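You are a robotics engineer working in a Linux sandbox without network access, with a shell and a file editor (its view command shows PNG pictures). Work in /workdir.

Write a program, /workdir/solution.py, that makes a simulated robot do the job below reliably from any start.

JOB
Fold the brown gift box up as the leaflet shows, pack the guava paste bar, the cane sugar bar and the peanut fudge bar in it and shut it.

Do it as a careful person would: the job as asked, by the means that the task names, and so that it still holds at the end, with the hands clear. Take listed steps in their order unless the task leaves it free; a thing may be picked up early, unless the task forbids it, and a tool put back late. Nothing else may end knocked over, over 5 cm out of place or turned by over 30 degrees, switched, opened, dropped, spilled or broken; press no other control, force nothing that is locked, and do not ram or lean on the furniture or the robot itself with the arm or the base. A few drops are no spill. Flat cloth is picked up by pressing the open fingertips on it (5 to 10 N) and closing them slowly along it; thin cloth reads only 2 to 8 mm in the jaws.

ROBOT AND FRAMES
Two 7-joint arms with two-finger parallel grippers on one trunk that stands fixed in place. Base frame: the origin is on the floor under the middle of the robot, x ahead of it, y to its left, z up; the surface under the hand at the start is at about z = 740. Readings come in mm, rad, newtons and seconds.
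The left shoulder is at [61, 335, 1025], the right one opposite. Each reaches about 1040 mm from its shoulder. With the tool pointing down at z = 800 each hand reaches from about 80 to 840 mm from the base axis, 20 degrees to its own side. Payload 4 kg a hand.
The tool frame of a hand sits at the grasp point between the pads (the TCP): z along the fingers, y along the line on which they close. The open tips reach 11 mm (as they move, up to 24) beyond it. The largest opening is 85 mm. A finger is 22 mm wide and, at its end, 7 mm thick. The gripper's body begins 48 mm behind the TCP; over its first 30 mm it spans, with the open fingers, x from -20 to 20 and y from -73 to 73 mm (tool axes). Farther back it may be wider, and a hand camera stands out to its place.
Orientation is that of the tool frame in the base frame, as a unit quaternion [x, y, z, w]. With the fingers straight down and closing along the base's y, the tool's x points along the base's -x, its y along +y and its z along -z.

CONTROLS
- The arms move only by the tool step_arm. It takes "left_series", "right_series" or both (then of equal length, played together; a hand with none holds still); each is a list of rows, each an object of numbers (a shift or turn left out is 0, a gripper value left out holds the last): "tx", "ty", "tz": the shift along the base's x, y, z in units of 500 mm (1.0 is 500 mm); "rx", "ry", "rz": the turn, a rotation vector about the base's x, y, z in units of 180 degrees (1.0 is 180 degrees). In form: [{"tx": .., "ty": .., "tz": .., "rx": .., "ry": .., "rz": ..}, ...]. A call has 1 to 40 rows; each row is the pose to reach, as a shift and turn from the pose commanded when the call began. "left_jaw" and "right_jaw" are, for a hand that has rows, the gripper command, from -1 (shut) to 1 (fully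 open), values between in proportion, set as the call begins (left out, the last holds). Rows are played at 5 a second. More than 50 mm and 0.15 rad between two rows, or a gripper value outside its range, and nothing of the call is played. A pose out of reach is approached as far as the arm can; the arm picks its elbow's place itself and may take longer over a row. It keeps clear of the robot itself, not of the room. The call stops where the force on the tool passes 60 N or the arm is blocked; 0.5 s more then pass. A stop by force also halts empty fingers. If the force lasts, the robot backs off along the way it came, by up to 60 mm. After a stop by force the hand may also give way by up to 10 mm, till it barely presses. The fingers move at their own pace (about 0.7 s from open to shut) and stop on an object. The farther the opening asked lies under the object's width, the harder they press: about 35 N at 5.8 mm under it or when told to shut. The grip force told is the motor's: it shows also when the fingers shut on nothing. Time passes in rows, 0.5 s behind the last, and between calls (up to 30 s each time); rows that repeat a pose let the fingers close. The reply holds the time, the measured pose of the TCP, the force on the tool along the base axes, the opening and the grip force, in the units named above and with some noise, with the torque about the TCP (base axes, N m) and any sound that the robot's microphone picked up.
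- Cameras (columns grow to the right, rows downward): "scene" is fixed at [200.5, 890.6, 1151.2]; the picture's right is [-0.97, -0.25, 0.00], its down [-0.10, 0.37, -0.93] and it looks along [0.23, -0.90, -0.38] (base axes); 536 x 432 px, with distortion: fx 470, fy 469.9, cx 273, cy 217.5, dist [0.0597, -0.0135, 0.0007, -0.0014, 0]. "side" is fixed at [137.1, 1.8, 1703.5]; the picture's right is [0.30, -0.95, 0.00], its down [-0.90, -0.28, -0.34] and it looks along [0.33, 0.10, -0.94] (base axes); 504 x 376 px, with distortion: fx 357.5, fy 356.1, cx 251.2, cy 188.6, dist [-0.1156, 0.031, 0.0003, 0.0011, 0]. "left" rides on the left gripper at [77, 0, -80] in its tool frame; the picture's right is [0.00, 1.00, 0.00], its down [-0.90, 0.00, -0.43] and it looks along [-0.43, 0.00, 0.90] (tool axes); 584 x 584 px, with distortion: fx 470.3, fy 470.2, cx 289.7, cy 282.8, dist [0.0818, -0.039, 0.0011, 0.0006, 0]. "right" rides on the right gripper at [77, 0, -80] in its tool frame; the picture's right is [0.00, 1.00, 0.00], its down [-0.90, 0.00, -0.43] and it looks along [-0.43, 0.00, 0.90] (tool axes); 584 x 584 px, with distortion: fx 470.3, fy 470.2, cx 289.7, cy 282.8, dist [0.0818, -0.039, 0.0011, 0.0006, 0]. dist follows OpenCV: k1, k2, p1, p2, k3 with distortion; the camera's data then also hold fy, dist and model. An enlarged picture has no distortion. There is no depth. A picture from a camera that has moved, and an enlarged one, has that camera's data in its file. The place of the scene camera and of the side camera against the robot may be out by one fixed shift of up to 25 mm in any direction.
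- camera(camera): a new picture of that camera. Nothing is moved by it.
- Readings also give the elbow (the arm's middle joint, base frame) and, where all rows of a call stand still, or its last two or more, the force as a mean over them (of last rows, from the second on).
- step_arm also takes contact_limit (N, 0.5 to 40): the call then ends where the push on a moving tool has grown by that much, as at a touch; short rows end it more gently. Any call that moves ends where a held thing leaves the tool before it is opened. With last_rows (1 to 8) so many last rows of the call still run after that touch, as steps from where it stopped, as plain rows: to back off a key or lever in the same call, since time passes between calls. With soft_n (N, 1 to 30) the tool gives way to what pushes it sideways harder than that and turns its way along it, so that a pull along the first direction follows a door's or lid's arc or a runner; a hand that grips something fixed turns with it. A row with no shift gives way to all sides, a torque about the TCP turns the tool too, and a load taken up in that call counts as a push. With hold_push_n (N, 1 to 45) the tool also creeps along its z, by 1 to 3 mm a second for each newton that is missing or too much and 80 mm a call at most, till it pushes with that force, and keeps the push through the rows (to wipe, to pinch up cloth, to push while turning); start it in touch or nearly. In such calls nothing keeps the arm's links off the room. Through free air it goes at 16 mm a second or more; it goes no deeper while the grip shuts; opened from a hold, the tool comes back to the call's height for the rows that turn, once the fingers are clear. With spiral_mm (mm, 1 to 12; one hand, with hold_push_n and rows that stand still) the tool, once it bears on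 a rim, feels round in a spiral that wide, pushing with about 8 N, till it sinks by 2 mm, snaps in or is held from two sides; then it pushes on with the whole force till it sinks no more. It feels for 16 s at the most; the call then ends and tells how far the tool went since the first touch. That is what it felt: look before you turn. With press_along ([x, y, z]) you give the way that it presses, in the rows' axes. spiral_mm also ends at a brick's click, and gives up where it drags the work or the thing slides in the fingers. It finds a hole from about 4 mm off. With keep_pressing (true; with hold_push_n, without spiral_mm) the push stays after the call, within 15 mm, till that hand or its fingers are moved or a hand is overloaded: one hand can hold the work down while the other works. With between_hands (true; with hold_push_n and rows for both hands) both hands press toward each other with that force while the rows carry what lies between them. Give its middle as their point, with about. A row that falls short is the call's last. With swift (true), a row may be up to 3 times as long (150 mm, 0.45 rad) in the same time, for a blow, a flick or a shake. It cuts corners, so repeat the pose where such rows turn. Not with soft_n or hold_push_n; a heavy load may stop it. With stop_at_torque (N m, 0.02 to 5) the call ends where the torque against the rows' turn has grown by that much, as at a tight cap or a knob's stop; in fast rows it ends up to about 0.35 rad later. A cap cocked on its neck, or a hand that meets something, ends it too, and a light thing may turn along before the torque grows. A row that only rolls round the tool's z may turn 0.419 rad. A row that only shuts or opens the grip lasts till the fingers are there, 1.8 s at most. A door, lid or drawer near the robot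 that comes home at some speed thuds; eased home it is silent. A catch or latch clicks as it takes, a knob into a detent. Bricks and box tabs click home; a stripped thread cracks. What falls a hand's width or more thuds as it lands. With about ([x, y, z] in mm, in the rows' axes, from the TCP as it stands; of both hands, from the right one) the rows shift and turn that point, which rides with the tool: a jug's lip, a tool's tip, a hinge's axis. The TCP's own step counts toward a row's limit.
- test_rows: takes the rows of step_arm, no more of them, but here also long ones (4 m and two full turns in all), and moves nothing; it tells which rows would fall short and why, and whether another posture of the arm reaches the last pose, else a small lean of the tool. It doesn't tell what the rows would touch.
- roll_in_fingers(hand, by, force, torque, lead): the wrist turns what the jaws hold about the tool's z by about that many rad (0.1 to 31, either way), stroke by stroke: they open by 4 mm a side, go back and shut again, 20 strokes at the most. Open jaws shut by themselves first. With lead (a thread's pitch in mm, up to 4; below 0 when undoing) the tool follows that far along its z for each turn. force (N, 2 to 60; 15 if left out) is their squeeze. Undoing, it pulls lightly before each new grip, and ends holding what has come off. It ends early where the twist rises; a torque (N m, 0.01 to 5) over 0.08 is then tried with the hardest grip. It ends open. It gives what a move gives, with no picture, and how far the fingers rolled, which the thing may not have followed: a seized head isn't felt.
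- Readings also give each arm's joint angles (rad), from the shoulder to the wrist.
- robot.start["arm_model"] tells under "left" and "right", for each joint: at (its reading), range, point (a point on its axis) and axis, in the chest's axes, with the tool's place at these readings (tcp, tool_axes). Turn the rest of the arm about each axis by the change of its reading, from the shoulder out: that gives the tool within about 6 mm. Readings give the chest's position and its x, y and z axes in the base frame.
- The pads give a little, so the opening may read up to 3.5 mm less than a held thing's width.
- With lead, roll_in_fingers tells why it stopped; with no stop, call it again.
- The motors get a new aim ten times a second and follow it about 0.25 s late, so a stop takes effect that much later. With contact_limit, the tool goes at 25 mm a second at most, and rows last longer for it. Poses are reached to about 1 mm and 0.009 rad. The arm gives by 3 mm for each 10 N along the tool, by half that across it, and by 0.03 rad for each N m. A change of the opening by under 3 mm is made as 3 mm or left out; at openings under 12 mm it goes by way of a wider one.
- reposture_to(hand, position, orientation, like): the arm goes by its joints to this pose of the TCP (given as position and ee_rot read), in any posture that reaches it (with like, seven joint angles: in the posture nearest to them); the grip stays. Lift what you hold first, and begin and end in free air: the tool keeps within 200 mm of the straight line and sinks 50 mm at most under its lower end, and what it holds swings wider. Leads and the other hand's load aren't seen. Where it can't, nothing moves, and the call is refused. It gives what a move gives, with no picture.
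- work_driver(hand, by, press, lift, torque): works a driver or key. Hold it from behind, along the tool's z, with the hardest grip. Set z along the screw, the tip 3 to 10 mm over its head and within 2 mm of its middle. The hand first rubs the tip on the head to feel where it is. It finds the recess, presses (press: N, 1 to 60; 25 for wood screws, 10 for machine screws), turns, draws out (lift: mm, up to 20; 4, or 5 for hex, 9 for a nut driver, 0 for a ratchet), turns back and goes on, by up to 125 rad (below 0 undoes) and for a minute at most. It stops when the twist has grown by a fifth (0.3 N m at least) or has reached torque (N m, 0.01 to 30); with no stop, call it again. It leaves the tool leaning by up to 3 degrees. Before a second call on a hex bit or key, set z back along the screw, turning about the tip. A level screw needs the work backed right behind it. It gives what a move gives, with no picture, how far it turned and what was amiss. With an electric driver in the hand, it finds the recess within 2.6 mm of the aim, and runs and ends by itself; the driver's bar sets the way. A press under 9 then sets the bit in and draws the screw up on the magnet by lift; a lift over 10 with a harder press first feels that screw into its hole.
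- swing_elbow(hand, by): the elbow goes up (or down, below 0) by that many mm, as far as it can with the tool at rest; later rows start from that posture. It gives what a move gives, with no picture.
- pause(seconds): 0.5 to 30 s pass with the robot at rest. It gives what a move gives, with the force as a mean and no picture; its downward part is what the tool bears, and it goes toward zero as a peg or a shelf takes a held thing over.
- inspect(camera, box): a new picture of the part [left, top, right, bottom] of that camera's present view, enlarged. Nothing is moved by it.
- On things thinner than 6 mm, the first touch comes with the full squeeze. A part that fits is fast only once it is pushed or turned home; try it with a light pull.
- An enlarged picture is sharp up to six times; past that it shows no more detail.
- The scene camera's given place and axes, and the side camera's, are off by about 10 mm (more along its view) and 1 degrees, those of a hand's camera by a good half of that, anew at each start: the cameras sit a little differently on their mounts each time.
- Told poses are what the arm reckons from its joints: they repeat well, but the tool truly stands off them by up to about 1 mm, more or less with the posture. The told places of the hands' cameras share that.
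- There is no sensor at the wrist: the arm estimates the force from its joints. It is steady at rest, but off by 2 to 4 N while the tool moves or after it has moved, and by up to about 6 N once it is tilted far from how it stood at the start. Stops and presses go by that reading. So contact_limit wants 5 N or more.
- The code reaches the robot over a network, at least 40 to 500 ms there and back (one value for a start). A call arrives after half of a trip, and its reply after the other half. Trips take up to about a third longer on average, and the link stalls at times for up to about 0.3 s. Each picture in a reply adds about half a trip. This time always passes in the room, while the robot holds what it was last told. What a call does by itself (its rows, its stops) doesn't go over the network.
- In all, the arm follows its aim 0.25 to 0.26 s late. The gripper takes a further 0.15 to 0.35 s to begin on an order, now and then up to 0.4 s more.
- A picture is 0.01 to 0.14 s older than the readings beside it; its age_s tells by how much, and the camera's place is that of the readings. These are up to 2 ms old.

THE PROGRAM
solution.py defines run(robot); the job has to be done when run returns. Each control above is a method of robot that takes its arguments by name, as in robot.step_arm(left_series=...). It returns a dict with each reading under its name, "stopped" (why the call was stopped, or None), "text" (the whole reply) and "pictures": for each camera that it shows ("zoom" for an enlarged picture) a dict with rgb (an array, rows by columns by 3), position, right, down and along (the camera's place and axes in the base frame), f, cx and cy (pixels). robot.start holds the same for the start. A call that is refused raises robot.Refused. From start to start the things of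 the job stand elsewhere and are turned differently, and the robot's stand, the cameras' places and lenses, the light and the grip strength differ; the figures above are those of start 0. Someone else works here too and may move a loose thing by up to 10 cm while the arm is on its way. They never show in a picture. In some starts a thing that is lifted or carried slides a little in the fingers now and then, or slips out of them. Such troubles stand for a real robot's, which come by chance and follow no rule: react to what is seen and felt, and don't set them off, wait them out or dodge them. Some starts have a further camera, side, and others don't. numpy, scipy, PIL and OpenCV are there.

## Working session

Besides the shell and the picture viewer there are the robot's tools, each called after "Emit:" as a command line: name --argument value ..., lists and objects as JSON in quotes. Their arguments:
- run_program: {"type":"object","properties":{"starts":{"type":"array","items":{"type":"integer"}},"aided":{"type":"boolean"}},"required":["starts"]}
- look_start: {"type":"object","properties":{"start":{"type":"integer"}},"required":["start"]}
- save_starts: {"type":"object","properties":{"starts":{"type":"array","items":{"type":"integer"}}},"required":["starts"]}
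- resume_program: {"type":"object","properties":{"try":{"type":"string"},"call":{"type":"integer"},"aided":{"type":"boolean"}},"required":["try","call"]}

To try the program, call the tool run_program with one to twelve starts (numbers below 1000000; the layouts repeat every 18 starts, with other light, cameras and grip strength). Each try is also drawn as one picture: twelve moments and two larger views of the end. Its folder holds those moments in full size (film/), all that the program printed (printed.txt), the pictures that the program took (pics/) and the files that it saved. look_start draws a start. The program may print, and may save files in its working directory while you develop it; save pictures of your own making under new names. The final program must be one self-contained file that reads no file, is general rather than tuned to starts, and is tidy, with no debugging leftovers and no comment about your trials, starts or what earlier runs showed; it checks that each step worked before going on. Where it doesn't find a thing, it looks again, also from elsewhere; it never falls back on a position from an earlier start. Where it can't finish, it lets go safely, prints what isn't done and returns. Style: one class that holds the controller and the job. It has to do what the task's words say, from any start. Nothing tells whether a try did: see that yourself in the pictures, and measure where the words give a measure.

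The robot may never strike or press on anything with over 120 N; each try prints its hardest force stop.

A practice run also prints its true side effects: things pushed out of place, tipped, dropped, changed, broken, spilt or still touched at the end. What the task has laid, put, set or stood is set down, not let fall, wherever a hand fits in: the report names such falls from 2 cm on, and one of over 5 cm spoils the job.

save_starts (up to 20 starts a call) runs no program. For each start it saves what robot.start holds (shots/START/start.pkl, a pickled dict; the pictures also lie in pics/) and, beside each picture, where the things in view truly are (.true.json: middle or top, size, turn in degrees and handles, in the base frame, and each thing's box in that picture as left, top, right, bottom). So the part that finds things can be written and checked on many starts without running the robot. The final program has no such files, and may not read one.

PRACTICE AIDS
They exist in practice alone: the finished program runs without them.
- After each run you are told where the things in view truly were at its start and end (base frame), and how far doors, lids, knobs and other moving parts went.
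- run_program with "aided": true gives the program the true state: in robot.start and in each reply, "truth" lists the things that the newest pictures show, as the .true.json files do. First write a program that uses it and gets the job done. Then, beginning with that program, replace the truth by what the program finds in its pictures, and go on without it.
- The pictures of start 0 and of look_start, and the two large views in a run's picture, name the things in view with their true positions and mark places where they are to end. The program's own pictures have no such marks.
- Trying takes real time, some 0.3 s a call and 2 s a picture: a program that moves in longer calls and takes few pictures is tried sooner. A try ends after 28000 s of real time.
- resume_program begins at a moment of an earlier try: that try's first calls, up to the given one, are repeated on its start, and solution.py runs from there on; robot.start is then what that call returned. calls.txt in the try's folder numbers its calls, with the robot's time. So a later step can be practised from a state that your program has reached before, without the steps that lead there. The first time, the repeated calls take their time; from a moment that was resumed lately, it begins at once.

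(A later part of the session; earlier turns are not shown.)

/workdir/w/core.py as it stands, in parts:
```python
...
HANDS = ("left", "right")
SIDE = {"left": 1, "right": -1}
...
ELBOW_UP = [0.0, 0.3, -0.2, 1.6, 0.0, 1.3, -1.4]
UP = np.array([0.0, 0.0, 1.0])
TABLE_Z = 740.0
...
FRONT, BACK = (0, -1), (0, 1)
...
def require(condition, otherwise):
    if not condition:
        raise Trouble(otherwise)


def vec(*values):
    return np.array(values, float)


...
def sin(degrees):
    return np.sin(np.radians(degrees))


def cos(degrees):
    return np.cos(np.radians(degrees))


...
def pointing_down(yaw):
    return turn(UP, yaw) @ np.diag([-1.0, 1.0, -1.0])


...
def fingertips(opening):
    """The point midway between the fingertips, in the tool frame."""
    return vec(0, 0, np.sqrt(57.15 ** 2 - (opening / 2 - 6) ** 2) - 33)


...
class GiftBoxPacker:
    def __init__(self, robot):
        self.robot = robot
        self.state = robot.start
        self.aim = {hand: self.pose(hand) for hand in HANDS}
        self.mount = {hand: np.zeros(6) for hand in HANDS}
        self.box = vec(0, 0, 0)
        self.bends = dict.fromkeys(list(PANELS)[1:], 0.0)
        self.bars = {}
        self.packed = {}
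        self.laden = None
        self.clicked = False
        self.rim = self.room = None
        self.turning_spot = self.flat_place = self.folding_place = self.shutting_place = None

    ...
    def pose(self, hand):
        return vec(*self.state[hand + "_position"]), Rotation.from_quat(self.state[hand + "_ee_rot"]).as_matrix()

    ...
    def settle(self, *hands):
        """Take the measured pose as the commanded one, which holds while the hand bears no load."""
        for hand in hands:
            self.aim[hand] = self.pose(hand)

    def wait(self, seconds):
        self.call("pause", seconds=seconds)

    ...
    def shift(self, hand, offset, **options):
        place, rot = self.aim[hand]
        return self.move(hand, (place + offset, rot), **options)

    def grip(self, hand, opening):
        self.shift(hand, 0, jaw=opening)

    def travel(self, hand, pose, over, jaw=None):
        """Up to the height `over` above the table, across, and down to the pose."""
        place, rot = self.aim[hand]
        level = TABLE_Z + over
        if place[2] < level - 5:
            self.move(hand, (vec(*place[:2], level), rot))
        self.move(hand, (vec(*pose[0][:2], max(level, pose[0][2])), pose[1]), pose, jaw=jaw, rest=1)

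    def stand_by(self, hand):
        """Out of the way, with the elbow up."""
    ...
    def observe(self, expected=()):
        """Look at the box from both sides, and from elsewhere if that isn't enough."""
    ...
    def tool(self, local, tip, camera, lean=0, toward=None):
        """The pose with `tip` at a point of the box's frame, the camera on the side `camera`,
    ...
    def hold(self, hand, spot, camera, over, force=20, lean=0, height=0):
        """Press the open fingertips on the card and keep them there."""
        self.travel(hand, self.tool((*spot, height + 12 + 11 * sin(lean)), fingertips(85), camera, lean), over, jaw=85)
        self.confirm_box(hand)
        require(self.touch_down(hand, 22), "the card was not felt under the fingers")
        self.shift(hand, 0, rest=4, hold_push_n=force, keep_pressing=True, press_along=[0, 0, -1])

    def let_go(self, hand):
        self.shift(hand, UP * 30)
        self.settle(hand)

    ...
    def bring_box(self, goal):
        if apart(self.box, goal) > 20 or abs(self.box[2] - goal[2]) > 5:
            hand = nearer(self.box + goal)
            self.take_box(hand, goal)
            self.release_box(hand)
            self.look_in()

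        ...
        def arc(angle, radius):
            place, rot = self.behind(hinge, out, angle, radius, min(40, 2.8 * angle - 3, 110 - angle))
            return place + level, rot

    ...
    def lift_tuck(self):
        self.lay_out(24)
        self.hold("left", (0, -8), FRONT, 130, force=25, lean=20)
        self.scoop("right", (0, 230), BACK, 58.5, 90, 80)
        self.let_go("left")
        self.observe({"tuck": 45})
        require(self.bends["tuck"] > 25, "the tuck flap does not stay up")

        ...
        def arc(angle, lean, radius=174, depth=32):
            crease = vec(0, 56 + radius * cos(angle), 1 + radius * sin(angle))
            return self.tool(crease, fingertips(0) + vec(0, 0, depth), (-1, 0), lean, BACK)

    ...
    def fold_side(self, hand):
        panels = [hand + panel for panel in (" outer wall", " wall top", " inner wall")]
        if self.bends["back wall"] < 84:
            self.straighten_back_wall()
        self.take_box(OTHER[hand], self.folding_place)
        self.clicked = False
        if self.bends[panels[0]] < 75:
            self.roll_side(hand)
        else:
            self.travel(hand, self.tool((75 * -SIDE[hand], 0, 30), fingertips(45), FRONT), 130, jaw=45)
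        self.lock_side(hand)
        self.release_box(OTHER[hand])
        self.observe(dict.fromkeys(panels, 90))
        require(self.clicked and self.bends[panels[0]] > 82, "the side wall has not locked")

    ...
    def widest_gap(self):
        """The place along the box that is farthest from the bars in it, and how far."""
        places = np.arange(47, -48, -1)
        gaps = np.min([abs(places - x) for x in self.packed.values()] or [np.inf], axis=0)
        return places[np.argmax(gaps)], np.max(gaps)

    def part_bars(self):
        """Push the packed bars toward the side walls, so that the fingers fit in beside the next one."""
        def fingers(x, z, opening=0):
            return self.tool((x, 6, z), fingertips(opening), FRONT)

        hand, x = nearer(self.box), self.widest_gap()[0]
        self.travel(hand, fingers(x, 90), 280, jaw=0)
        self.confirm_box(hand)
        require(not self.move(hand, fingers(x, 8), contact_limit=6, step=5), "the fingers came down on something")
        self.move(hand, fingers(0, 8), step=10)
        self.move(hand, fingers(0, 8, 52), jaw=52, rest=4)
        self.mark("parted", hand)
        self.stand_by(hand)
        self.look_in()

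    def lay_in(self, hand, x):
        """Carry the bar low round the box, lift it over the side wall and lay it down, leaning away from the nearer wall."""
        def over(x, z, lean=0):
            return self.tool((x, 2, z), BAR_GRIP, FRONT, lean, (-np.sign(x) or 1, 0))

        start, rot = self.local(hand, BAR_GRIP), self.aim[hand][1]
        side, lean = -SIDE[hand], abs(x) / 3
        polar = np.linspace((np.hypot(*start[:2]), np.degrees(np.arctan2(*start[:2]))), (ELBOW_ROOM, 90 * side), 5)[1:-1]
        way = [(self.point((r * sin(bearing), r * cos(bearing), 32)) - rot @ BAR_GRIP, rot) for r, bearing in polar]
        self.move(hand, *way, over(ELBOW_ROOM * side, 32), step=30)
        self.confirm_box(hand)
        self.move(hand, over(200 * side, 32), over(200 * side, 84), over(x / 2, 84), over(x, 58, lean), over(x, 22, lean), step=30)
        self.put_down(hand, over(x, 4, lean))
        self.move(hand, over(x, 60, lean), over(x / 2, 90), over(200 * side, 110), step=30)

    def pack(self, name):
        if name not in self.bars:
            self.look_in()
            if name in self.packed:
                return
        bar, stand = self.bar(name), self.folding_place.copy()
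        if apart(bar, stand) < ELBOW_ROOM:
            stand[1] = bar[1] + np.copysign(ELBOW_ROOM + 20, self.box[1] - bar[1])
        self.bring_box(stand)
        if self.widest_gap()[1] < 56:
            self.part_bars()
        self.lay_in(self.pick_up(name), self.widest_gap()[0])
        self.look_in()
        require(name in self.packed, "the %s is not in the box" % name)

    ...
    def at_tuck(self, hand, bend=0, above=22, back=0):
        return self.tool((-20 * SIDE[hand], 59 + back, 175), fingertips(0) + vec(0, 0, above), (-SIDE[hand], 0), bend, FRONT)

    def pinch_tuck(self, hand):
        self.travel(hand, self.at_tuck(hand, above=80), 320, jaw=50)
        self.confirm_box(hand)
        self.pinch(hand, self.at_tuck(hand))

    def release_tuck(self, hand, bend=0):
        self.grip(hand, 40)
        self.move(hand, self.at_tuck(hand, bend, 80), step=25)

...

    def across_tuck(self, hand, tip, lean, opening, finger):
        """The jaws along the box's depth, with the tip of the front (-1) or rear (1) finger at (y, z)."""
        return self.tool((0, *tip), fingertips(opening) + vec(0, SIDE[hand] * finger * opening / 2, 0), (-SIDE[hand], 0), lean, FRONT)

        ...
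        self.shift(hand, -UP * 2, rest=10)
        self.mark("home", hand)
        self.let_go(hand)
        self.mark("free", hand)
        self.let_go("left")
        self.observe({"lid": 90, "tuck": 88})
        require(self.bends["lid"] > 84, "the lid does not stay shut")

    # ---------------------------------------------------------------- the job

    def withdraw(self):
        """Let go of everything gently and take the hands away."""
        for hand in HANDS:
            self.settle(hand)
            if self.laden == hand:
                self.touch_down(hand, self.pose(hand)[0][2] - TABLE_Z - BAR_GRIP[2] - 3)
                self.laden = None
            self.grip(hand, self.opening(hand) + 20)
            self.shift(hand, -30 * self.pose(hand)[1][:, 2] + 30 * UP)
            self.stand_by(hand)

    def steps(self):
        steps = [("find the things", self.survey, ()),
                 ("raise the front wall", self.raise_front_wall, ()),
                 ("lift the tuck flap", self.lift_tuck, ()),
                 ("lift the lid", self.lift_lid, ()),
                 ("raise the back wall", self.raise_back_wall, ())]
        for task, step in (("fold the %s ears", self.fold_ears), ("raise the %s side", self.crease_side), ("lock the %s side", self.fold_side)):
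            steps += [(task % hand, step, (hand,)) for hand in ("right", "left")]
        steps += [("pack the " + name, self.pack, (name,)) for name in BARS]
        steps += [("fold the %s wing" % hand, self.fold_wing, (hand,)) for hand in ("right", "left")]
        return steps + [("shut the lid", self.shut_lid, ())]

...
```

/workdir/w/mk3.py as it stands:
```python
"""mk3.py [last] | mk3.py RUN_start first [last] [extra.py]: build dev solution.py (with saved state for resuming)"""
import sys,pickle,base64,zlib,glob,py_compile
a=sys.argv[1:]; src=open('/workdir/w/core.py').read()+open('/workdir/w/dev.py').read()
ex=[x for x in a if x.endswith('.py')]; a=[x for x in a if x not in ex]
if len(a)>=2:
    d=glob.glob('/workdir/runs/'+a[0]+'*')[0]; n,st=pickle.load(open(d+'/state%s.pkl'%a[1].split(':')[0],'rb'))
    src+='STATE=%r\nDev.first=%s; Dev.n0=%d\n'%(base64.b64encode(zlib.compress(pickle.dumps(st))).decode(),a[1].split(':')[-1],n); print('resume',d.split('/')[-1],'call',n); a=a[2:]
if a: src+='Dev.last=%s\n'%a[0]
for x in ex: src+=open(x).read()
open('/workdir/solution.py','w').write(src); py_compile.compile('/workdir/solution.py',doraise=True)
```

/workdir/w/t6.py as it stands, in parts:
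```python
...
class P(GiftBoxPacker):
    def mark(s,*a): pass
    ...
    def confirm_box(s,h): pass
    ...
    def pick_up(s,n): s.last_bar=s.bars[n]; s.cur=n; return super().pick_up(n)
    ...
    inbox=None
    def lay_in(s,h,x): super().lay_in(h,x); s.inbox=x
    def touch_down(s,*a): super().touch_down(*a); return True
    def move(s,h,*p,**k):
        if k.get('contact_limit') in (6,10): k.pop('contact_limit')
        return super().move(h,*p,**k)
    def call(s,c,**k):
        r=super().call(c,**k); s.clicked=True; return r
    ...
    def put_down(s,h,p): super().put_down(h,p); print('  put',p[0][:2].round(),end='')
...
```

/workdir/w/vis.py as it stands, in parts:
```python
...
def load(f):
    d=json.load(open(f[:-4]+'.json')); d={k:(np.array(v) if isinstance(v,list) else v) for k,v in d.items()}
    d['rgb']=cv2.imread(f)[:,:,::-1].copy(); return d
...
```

```bash
cd /workdir; cut -c1-150 runs/050_start919/marks.txt | head -75; for r in 049_start921 049_start926; do grep "== 16" -A22 runs/$r/marks.txt | cut -c1-150 | tail -14; done
```

```text
== 11 pack guava paste bar call 377 t1078
[379] bar guava paste bar [301.2,355.7,76.8] 0.54 bw=89 fw=90 lbe=90 lfe=90 liw=91 low=90 lwt=88 rfe=90 riw=91 row=90 rwt=88 tuck=-2
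     err +1.2 -1.3 -0.2
[382] grip 7.3 6.7 [-360,-127,3] f[1,0,-1] o32 box+0-1+0/-0 
[383] bar 6.9 [-361,-127,30] f[1,1,-1] o32 box+0-1+0/-0 held[-7,1,18] t0 
[385] confirm 11869 9700 held[-8,0,20] t0 
[386] carried [48,6,20] f[1,0,-1] o32 box+0-1+0/-0 held[-8,0,19] t16 rbe=90
[387] down [48,6,9] f[1,0,-1] o32 box+0-1+0/-0 held[-7,0,18] t14 
[398] fit 0.99 
     at [431.0,3.0,-90.0] err -0.7 +0.7 +0.1
[398] packed {'guav': 48} 
== 12 pack cane sugar bar call 398 t1135
[400] bar cane sugar bar [549.5,375.2,-1.0] 0.87 
     err +2.5 +0.2 -0.0
[403] grip 2.6 17.4 [-371,115,3] f[0,0,0] o40 box+1-1+0/-0 
[404] bar 17.6 [-372,115,30] f[0,-1,-1] o40 box+1-1+0/-0 held[-9,0,19] t0 
[406] confirm 11576 10539 held[-8,0,20] t0 
[407] carried [-47,7,20] f[0,-1,-2] o40 box+1-1+0/-0 held[-9,0,22] t16 
[408] down [-47,8,13] f[0,-1,-1] o40 box+1-1+0/-0 held[-9,0,21] t15 
[419] fit 0.99 
     at [431.0,2.0,-90.0] err -0.3 +0.8 +0.1
[419] packed {'guav': 48,'cane': -48} 
== 13 pack peanut fudge bar call 419 t1192
[421] confirm 8688 8688 lid=-1
[424] parted [0,18,4] f[-1,-1,-1] o52 box+0-1+0/-0 
[434] fit 0.99 
     at [431.0,2.0,-90.0] err -0.3 +1.4 +0.3 lwt 93/88
[434] packed {'guav': 56,'cane': -57} 
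[436] bar peanut fudge bar [627.6,-274.5,13.0] 0.70 
     err +1.6 +0.5 +1.0
[439] grip 2.6 4.5 [279,190,4] f[1,1,4] o39 box+0-1+0/-0 
[440] bar 4.1 [279,190,30] f[-2,-1,2] o39 box+0-1+0/-0 held[-8,-1,19] t0 
[442] confirm 10092 10092 held[-7,1,19] t0 
[443] carried [-1,7,20] f[0,0,3] o39 box+0-1+0/-0 held[-7,0,19] t0 
[444] down [0,7,5] f[2,-1,4] o39 box+0-1+0/-0 held[-7,0,19] t0 
[455] fit 0.99 
     at [431.0,2.0,-90.0] err -0.3 +1.3 +0.2
[455] packed {'guav': 56,'cane': -57,'pean': -1} 
== 14 fold_wing right call 455 t1294
[457] confirm 7728 7728 
[459] pinched 2.0 [-8,59,197] f[0,0,-1] o2 box+0-1+0/-0 tuck=1
[464] wing [49,42,128] f[-1,-3,1] o0 box+0+1+0/-0 rw=158
[465] released [190,20,128] f[-1,1,2] o0 box+0+2+0/-0 rw=94 tuck=0
[478] fit 0.99 lid=1 tuck=-1
     at [437.0,2.0,-90.0] err -0.2 +1.0 +0.4 lwt 93/88 rw 95/94
== 15 fold_wing left call 478 t1373
[480] confirm 7493 7493 
[482] pinched 2.0 [9,59,197] f[0,0,2] o2 box+0-1+0/-0 lid=-2 tuck=2
[487] wing [-49,44,127] f[3,0,0] o0 box+0+0+0/-0 lw=160
[488] released [-190,21,128] f[3,1,0] o0 box+0+0+0/-0 lw=96
[501] fit 1.00 lid=1 tuck=-0
     at [441.0,2.0,-90.0] err -0.4 +0.9 +0.1 lw 96/96
== 16 shut_lid  call 501 t1454
[503] confirm 8687 8687 
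[505] pinched 2.0 [39,-56,32] f[-1,2,2] o2 box+0-1+0/-0 
[517] fit 0.94 
     at [432.0,-149.0,-0.0] err +1.0 +0.1 -0.0
[517] packed {} 
[520] confirm 26559 26559 
[524] confirm 119049 97641 
[526] pinched 2.0 [10,59,197] f[0,2,2] o2 box-1-0+0/+0 lid=-2 tuck=1
[528] tuck [9,48,171] f[-1,3,4] o2 box+0-1+1/+1 t1 bw=88 lid=-4 tuck=106
[529] tuck [10,39,183] f[-1,2,5] o2 box+0-1+0/+0 lid=-1 tuck=72
[531] released [9,-16,203] f[-1,1,4] o40 box+0-1+0/+0 bw=89 tuck=63
[533] comb [-11,47,172] f[-1,0,4] o60 box+0-1+0/+0 lid=2 tuck=75
[534] comb [-11,44,148] f[2,0,2] o60 box+0-1+0/+0 lid=4 tuck=109
[535] vee [-11,40,145] f[1,0,2] o38 box+0-1+0/+0 tuck=127
[536] lid [-11,9,135] f[3,2,2] o39 box+0-1+0/+0 bw=91 lid=19 tuck=118
[537] lid [-11,-15,110] f[-2,2,2] o39 box+0-1+0/+0 lid=43 tuck=120
[538] lid [-11,-21,100] f[0,1,5] o38 box+0-1+0/+0 lid=52
[539] lid [-11,-25,89] f[-1,1,5] o38 box+0-1+0/+0 lid=60
[540] lid [-11,-30,86] f[0,3,4] o39 box+0-1+0/+0 lid=66 tuck=110
[541] lid [-11,-34,79] f[0,0,3] o39 box+0-1+0/+0 lid=75 tuck=102
[542] lid [-11,-35,76] f[-2,-1,13] o39 box+0-1+0/+0 lid=79 tuck=99
[544] free [-11,-37,100] f[1,1,0] o38 box+0-1+0/+1  STOP stopped in row 1 (right hand): the held thing left the tool;
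[495] tuck [10,39,183] f[2,0,0] o2 box-1+1+0/-0 bw=89 lid=-1 tuck=71
[497] released [9,-16,203] f[2,2,0] o40 box-1+1+0/-0 tuck=62
[499] comb [-11,47,172] f[2,1,0] o60 box-1+1+0/-0 lid=2 tuck=74
[500] comb [-11,44,148] f[1,0,3] o60 box-1+1+0/+1 lid=4 tuck=108
[501] vee [-11,38,148] f[-1,-4,11] o40 box-1+1+0/+1 bw=85 lid=11 tuck=114
[502] lid [-11,9,136] f[2,-1,3] o39 box-1+1+0/+1 bw=91 lid=20
[503] lid [-11,-15,110] f[1,-2,2] o39 box-1+1+0/+1 lid=46
[504] lid [-11,-21,100] f[1,-1,3] o39 box-1+1+0/+1 lid=54
[505] lid [-11,-25,88] f[1,0,2] o39 box-1+1+0/+1 lid=63
[506] lid [-11,-30,85] f[2,1,1] o39 box-1+1+0/+1 lid=67 tuck=105
[507] lid [-11,-34,80] f[2,1,0] o38 box-1+1+0/+1 lid=75 tuck=101
[508] lid [-11,-36,71] f[1,1,2] o38 box-1+1+0/+1 lid=84 tuck=96
[509] free [-11,-36,100] f[0,0,0] o38 box-1+1+0/+1 
[511] home [4,-40,63] f[1,0,3] o0 box-1+1+0/+1 lid=91 tuck=88
[507] tuck [9,38,183] f[3,-2,1] o2 box+1-1+0/-0 bw=89 lid=-1 tuck=72
[509] released [9,-15,202] f[1,-1,0] o40 box+1-1+0/-0 tuck=63
[511] comb [-11,46,171] f[0,0,2] o60 box+1-1+0/-0 lid=2 tuck=76
[512] comb [-11,43,147] f[2,-1,4] o60 box+1-1+0/-0 lid=4 tuck=109
[513] vee [-11,37,148] f[0,-4,11] o40 box+1-1+0/-0 bw=85 lid=11 tuck=114
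[514] lid [-11,8,136] f[1,-1,1] o39 box+1-1+0/-0 bw=91 lid=21
[515] lid [-11,-17,109] f[4,-2,2] o40 box+1-1+0/-0 lid=47
[516] lid [-11,-22,99] f[1,-3,3] o39 box+1-1+0/-0 lid=56
[517] lid [-11,-26,87] f[2,-4,2] o39 box+1-1+0/-0 lid=64
[518] lid [-12,-31,84] f[0,-1,1] o39 box+1-1+0/-0 lid=67 tuck=106
[519] lid [-11,-35,78] f[1,-1,2] o38 box+1-1+0/-0 lid=76 tuck=101
[520] lid [-11,-36,71] f[0,-1,4] o39 box+1-1+0/-0 lid=84 tuck=95
[522] free [-11,-37,100] f[2,-2,-1] o38 box+1-1+0/-0  STOP stopped in row 1 (right hand): the held thing left the tool;
[524] home [4,-40,62] f[2,-2,3] o0 box+1-1+0/-0 lid=92 tuck=88
```

```bash
cd /workdir; cut -c1-170 runs/050_start919/marks.txt | sed -n 75,100p; python3 - <<'E'
import json
for e in map(json.loads,open('runs/050_start919/log.jsonl')):
    if 541<=e['n']<=548:
        r=e['r']; print(e['n'],r.get('right_position'),r.get('right_wrist_force'),(r.get('stopped') or '')[:50],[(t['name'][-9:],[round(c) for c in t['centre']],t.get('now')) for t in r.get('truth') or [] if any(k in t['name'] for k in('wing','tuck','bar'))])
E
python3 - <<'E'
import json,glob
for f in glob.glob('/workdir/shots/900/pics/*.true.json')[:1]:
    for t in json.load(open(f))['things']:
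        if 'wing' in t['name'] or 'tuck' in t['name'] or 'bar' in t['name']: print({k:v for k,v in t.items() if k!='box'})
E
```

```text
[544] free [-11,-37,100] f[1,1,0] o38 box+0-1+0/+1  STOP stopped in row 1 (right hand): the held thing left the tool;
[546] home [3,-40,84] f[2,1,4] o0 box+0-1+0/+1 
[547] home [4,-40,83] f[1,0,7] o0 box+0-1+0/+1 
[548] free [4,-40,112] f[0,2,0] o0 box+0-1+0/+1 
[559] fit 1.00 
     at [433.0,-149.0,1.0] err +1.3 +0.9 -0.5 lid 80/79 tuck 91/99
[565] FAILED 
== 16 shut_lid  call 565 t1606
[573] fit 1.00 
     at [433.0,-149.0,1.0] err +1.2 +0.7 -0.5 tuck 91/99
[576] confirm 22375 21950 
[580] confirm 121282 55440 
[582] pinched 0.0 [9,59,197] f[1,2,2] o0 box-1-1+0/+0 
[589] FAILED 
== 16 shut_lid  call 589 t1665
[597] fit 1.00 
     at [433.0,-149.0,1.0] err +1.3 +0.7 -0.4 tuck 91/99
[600] confirm 22404 21948 
[604] confirm 123043 59862 
[606] pinched 0.0 [9,60,197] f[0,1,0] o0 box-1-1+0/+0 
[609] REFUSED reposture_to it found no way there; nothing moved
[609] FAILED 
== 16 shut_lid  call 609 t1709
[618] fit 1.00 
     at [433.0,-149.0,1.0] err +1.5 +0.7 -0.4 tuck 91/99
[621] confirm 22282 21863 
541 [432.1, -185.4, 843.3] [0.3, -0.4, 2.7]  [('paste bar', [491, -146, 750], None), ('sugar bar', [372, -144, 750], None), ('fudge bar', [431, -146, 750], None), (' lid wing', [351, -156, 795], 94.9), ('tuck flap', [432, -203, 803], 101.5), (' lid wing', [513, -154, 795], 94.1)]
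542 [432.0, -184.2, 840.0] [-1.7, -0.6, 13.3]  [('paste bar', [491, -146, 750], None), ('sugar bar', [372, -144, 750], None), ('fudge bar', [431, -146, 750], None), (' lid wing', [351, -155, 791], 95.0), ('tuck flap', [432, -203, 795], 98.8), (' lid wing', [513, -153, 791], 94.1)]
543 [432.8, -185.3, 864.0] [-0.3, 0.8, 1.1] stopped in row 1 (right hand): the held thing left [('paste bar', [491, -146, 750], None), ('sugar bar', [372, -144, 750], None), ('fudge bar', [431, -146, 750], None), (' lid wing', [352, -155, 792], 95.1), ('tuck flap', [432, -203, 797], 99.1), (' lid wing', [513, -153, 792], 94.1)]
544 [432.1, -186.1, 864.0] [0.6, 1.0, 0.0]  [('paste bar', [491, -146, 750], None), ('sugar bar', [372, -144, 750], None), ('fudge bar', [431, -146, 750], None), (' lid wing', [352, -155, 792], 95.1), ('tuck flap', [432, -203, 797], 99.1), (' lid wing', [513, -153, 792], 94.1)]
545 [446.2, -188.3, 847.9] [1.5, 1.8, 2.8]  [('paste bar', [491, -146, 750], None), ('sugar bar', [373, -144, 750], None), ('fudge bar', [431, -146, 750], None), (' lid wing', [352, -155, 791], 95.1), ('tuck flap', [433, -203, 796], 98.8), (' lid wing', [513, -153, 791], 94.1)]
546 [446.1, -188.7, 847.8] [2.3, 1.1, 3.9] stopped in row 3 (right hand): the force on the to [('paste bar', [491, -146, 750], None), ('sugar bar', [373, -144, 750], None), ('fudge bar', [431, -146, 750], None), (' lid wing', [352, -155, 791], 95.1), ('tuck flap', [433, -203, 796], 98.9), (' lid wing', [513, -153, 791], 94.0)]
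547 [446.5, -188.5, 847.3] [1.4, -0.5, 7.2]  [('paste bar', [491, -146, 750], None), ('sugar bar', [373, -144, 750], None), ('fudge bar', [431, -146, 750], None), (' lid wing', [352, -155, 791], 95.3), ('tuck flap', [433, -203, 795], 98.8), (' lid wing', [513, -153, 791], 93.9)]
548 [447.0, -188.6, 876.0] [0.5, 1.8, 0.0]  [('paste bar', [491, -146, 750], None), ('sugar bar', [373, -144, 750], None), ('fudge bar', [431, -146, 750], None), (' lid wing', [352, -155, 792], 95.4), ('tuck flap', [433, -203, 796], 98.9), (' lid wing', [513, -153, 792], 93.9)]
{'name': 'guava paste bar', 'centre': [346.0, 398.0, 748.0], 'size': [95.0, 40.0, 17.0], 'yaw': -49.0, 'tilt': 0, 'foot_top_z': [740.0, 757.0]}
{'name': 'cane sugar bar', 'centre': [454.0, 420.0, 748.0], 'size': [95.0, 40.0, 17.0], 'yaw': 59.0, 'tilt': 0, 'foot_top_z': [740.0, 757.0]}
{'name': 'peanut fudge bar', 'centre': [509.0, -203.0, 748.0], 'size': [95.0, 40.0, 17.0], 'yaw': 141.0, 'tilt': 0, 'foot_top_z': [740.0, 757.0]}
{'name': 'brown gift box left lid wing', 'centre': [437.0, 220.0, 741.0], 'handles': [[432.0, 246.0, 741.0]], 'moves': 'turns', 'axis': [0.81, 0.58, 0.0], 'pivot': [450.0, 199.0, 741.0], 'now': 0.0, 'shut_open': [90.0, 0.0]}
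{'name': 'brown gift box tuck flap', 'centre': [567.0, 181.0, 741.0], 'handles': [[584.0, 193.0, 741.0]], 'moves': 'turns', 'axis': [0.58, -0.81, 0.0], 'pivot': [543.0, 164.0, 741.0], 'now': -0.0, 'shut_open': [90.0, 0.0]}
{'name': 'brown gift box right lid wing', 'centre': [561.0, 46.0, 741.0], 'handles': [[584.0, 33.0, 741.0]], 'moves': 'turns', 'axis': [-0.81, -0.58, 0.0], 'pivot': [546.0, 65.0, 741.0], 'now': 0.0, 'shut_open': [90.0, 0.0]}
```

```bash
cd /workdir/w; python3 - <<'E'
s=open('core.py').read()
def rep(a,b,n=1):
    global s
    assert s.count(a)==n,(a,s.count(a)); s=s.replace(a,b)
rep('''"""Push the packed bars toward the side walls, so that the fingers fit in beside the next one."""''','''"""Push the packed bars apart, just so far that the lid's wings still pass outside them."""''')
rep('self.move(hand, fingers(0, 8, 52), jaw=52, rest=4)','self.move(hand, fingers(0, 8, 33), jaw=33, rest=4)')
rep('def lay_in(self, hand, x):','def lay_in(self, hand):')
rep('''        side, lean = -SIDE[hand], abs(x) / 3
''','''        x, gap = self.widest_gap()
        side, lean = -SIDE[hand], abs(x) / 3
''')
rep('self.put_down(hand, over(x, 4, lean))','self.put_down(hand, over(x, 4 if gap > 56 else 14.5, lean))')
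rep('self.lay_in(self.pick_up(name), self.widest_gap()[0])','self.lay_in(self.pick_up(name))')
a=s.index('    def across_tuck('); b=s.index('    # ---------------------------------------------------------------- the job')
s=s[:a]+'''    def steady_box(self):
        self.bring_box(self.shutting_place)
        self.hold("left", (-97, 0), (-1, 0), 260, force=12, lean=22, height=60)

    def bend_tuck(self):
        self.steady_box()
        self.pinch_tuck("right")
        self.move("right", *[self.at_tuck("right", bend, back=bend / 10) for bend in range(10, 101, 10)], swing=0.1)
        self.wait(14)
        self.mark("tuck", "right")
        self.move("right", *[self.at_tuck("right", bend) for bend in (90, 80, 70)], swing=0.1)
        self.release_tuck("right", 70)
        self.move("right", self.at_tuck("right", 30, 90))
        self.mark("released", "right")
        self.let_go("left")
        self.observe({"tuck": 62})
        require(self.bends["tuck"] > 45, "the tuck flap does not stay bent")

    def lower_lid(self):
        """Comb the tuck flap under with the front finger; then the rear one leads the lid down till the flap is in the box."""
        def jaws(tip, lean, opening, finger):
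            return self.tool((0, *tip), fingertips(opening) - vec(0, finger * opening / 2, 0), (1, 0), lean, FRONT)

        def on_tuck(angle):
            tip = 58 - 46 * sin(angle) + 7 * np.clip(1.5 * cos(angle - 25), 0, 1), 176 + 46 * cos(angle)
            return jaws(tip, -15 * min(1, angle / 80), 60, -1)

        def on_lid(angle, lean):
            return jaws((57 - 75 * sin(angle) + cos(angle), 65 + 75 * cos(angle) + sin(angle)), lean, 38, 1)

        self.travel("right", jaws((40, 245), 0, 60, -1), 320, jaw=60)
        self.confirm_box("right")
        self.move("right", on_tuck(35))
        self.move("right", *[on_tuck(a) for a in range(50, 111, 10)], step=10, rest=2)
        self.mark("comb", "right")
        self.move("right", on_lid(0, -15), jaw=38, step=4, rest=2)
        self.mark("vee", "right")
        self.move("right", *[on_lid(a, max(a - 32, -15)) for a in range(8, 65, 8)], step=10)
        self.mark("lid", "right")
        self.move("right", on_lid(70, 18), on_lid(78, 5), on_lid(86, 0), step=10)
        self.mark("lid", "right")
        self.let_go("right")

    def shut_lid(self):
        require(not 20 < self.bends["lid"] < 70, "the lid hangs half open")
        self.steady_box()
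        if self.bends["lid"] < 70:
            self.lower_lid()
        else:
            self.travel("right", self.tool((15, -40, 120), fingertips(0), (1, 0)), 200)
        self.move("right", self.tool((15, -40, 92), fingertips(0), (1, 0)), jaw=0, rest=2)
        self.touch_down("right", 34)
        self.shift("right", -UP * 2, rest=10)
        self.mark("home", "right")
        self.let_go("right")
        self.let_go("left")
        self.observe({"lid": 90, "tuck": 88})
        require(self.bends["lid"] > 84, "the lid does not stay shut")

'''+s[b:]
rep('''return steps + [("shut the lid", self.shut_lid, ())]''','''return steps + [("bend the tuck flap", self.bend_tuck, ()), ("shut the lid", self.shut_lid, ())]''')
open('core.py','w').write(s)
E
sed -i 's/def lay_in(s,h,x): super().lay_in(h,x); s.inbox=x/def lay_in(s,h): s.inbox=s.widest_gap()[0]; super().lay_in(h)/' t6.py
python3 - <<'E'
import json
for e in map(json.loads,open('/workdir/runs/050_start919/log.jsonl')):
    if 582<=e['n']<=589 or 605<=e['n']<=614:
        r=e['r']; print(e['n'],e['name'],e['k'].get('hand'),r.get('time'),r.get('left_position'),r.get('right_position'),r.get('left_joint angles'),e['extra'][:2])
E
```

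```text
582 step_arm None 1645.9 [333.1, -151.5, 813.6] [452.3, -90.2, 961.1] [0.857, 0.894, -0.689, 1.602, 1.124, 1.044, 1.077] []
583 step_arm None 1646.9 [333.1, -151.5, 813.6] [452.3, -90.2, 961.0] [0.857, 0.894, -0.689, 1.602, 1.124, 1.044, 1.077] []
584 step_arm None 1648.1 [320.9, -150.2, 865.0] [452.4, -90.3, 960.9] [0.843, 0.808, -0.742, 1.58, 1.035, 1.119, 1.152] []
585 step_arm None 1649.8 [320.4, -150.9, 1033.5] [452.4, -90.3, 961.0] [0.81, 0.63, -0.859, 1.302, 0.85, 1.452, 1.438] []
586 reposture_to left 1659.5 [430.1, 420.0, 1059.8] [452.4, -90.3, 961.0] [-0.183, 0.176, 0.068, 1.616, -0.009, 1.349, -1.318] []
587 step_arm None 1661.1 [430.3, 419.8, 1060.0] [452.4, -90.3, 960.9] [-0.183, 0.176, 0.068, 1.616, -0.009, 1.351, -1.318] []
588 step_arm None 1662.3 [430.3, 419.7, 1060.0] [452.2, -90.1, 1021.0] [-0.183, 0.176, 0.068, 1.616, -0.009, 1.349, -1.318] []
589 reposture_to right 1665.1 [430.3, 419.6, 1060.0] [430.1, -420.0, 1060.1] [-0.183, 0.176, 0.068, 1.616, -0.009, 1.351, -1.318] []
605 step_arm None 1703.5 [333.8, -151.0, 813.8] [453.3, -89.1, 960.6] [0.853, 0.897, -0.7, 1.602, 1.136, 1.052, 1.068] []
606 step_arm None 1705.1 [333.8, -151.0, 813.8] [452.9, -88.8, 961.0] [0.853, 0.897, -0.7, 1.602, 1.136, 1.052, 1.068] []
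607 step_arm None 1706.1 [333.8, -151.0, 813.8] [452.9, -88.8, 960.9] [0.853, 0.897, -0.7, 1.602, 1.136, 1.052, 1.068] []
608 step_arm None 1707.3 [321.5, -150.3, 863.5] [453.0, -88.9, 960.9] [0.841, 0.815, -0.75, 1.58, 1.047, 1.126, 1.143] []
609 step_arm None 1708.9 [321.5, -150.2, 1032.4] [453.0, -88.9, 960.8] [0.803, 0.635, -0.873, 1.307, 0.86, 1.454, 1.431] []
610 reposture_to left 1718.1 [430.0, 419.5, 1059.7] [453.0, -88.9, 960.8] [-0.206, 0.176, 0.044, 1.62, -0.009, 1.346, -1.323] []
611 step_arm None 1719.3 [430.1, 419.3, 1059.7] [452.7, -90.0, 1040.4] [-0.204, 0.176, 0.044, 1.62, -0.009, 1.346, -1.321] []
612 reposture_to right 1722.2 [430.1, 419.3, 1059.8] [429.7, -420.3, 1060.6] [-0.204, 0.176, 0.044, 1.62, -0.009, 1.346, -1.321] []
613 step_arm None 1725.6 [433.8, -57.2, 1069.8] [430.0, -419.5, 1060.1] [0.681, 0.574, -0.246, 1.011, 0.133, 1.567, -2.459] []
614 camera None None None None None ['taken']
```

```bash
cd /workdir/w; python3 - <<'E'
s=open('core.py').read()
def rep(a,b,n=1):
    global s
    assert s.count(a)==n,(a,s.count(a)); s=s.replace(a,b)
rep('''        place, rot = self.aim[hand]
        if place[2] < TABLE_Z + 280:
            self.move(hand, (vec(*place[:2], TABLE_Z + 300), rot))
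        self.call("reposture_to", hand=hand, position=[430, 420 * SIDE[hand], TABLE_Z + 320], like=ELBOW_UP,
                  orientation=Rotation.from_matrix(pointing_down(270 * SIDE[hand])).as_quat().tolist())
        self.settle(hand)
''','''        place, rot = self.aim[hand]
        home = {"hand": hand, "position": [430, 420 * SIDE[hand], TABLE_Z + 320], "like": ELBOW_UP,
                "orientation": Rotation.from_matrix(pointing_down(270 * SIDE[hand])).as_quat().tolist()}
        if place[2] < TABLE_Z + 280:
            self.move(hand, (vec(*place[:2], TABLE_Z + 300), rot))
        try:
            self.call("reposture_to", **home)
        except self.robot.Refused:
            self.move(hand, (vec(*home["position"]), rot))
            self.call("reposture_to", **home)
        self.settle(hand)
''')
rep('''        self.hold("left", (0, -8), FRONT, 130, force=25, lean=20)
        self.travel("right", arc(0, 46, depth=95)''','''        if self.bends["back wall"] > 35:
            return
        self.hold("left", (0, -8), FRONT, 130, force=25, lean=20)
        self.travel("right", arc(0, 46, depth=95)''')
rep('''        self.clicked = False
        if self.bends[panels[0]] < 75:
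''','''        if self.bends[panels[0]] < 75:
            self.clicked = False
''')
rep('''    def bend_tuck(self):
''','''    def bend_tuck(self):
        if self.bends["tuck"] > 45:
            return
''')
rep('''            self.shift(hand, -30 * self.pose(hand)[1][:, 2] + 30 * UP)
            self.stand_by(hand)
''','''            self.shift(hand, -30 * self.pose(hand)[1][:, 2] + 30 * UP)
        for hand in HANDS:
            self.stand_by(hand)
''')
open('core.py','w').write(s)
E
cd ..; timeout 550 python3 w/t6.py all 909 2>&1 | cut -c1-200 | tail -4; python3 w/mk3.py
```

```text
fold the right wing margin -0.02(r7) elbow 1164 clear (168, 'grip', 'grip') arms 236 wristX 500..640
fold the left wing margin -0.02(l7) elbow 1164 clear (168, 'grip', 'grip') arms 236 wristX 509..640
bend the tuck flap margin 0.36(l6) elbow 975 clear (149, 'grip', 'grip') arms 191 wristX 343..610
shut the lid margin 0.36(l6) elbow 1263 clear (131, 'grip', 'grip') arms 133 wristX 343..575
```

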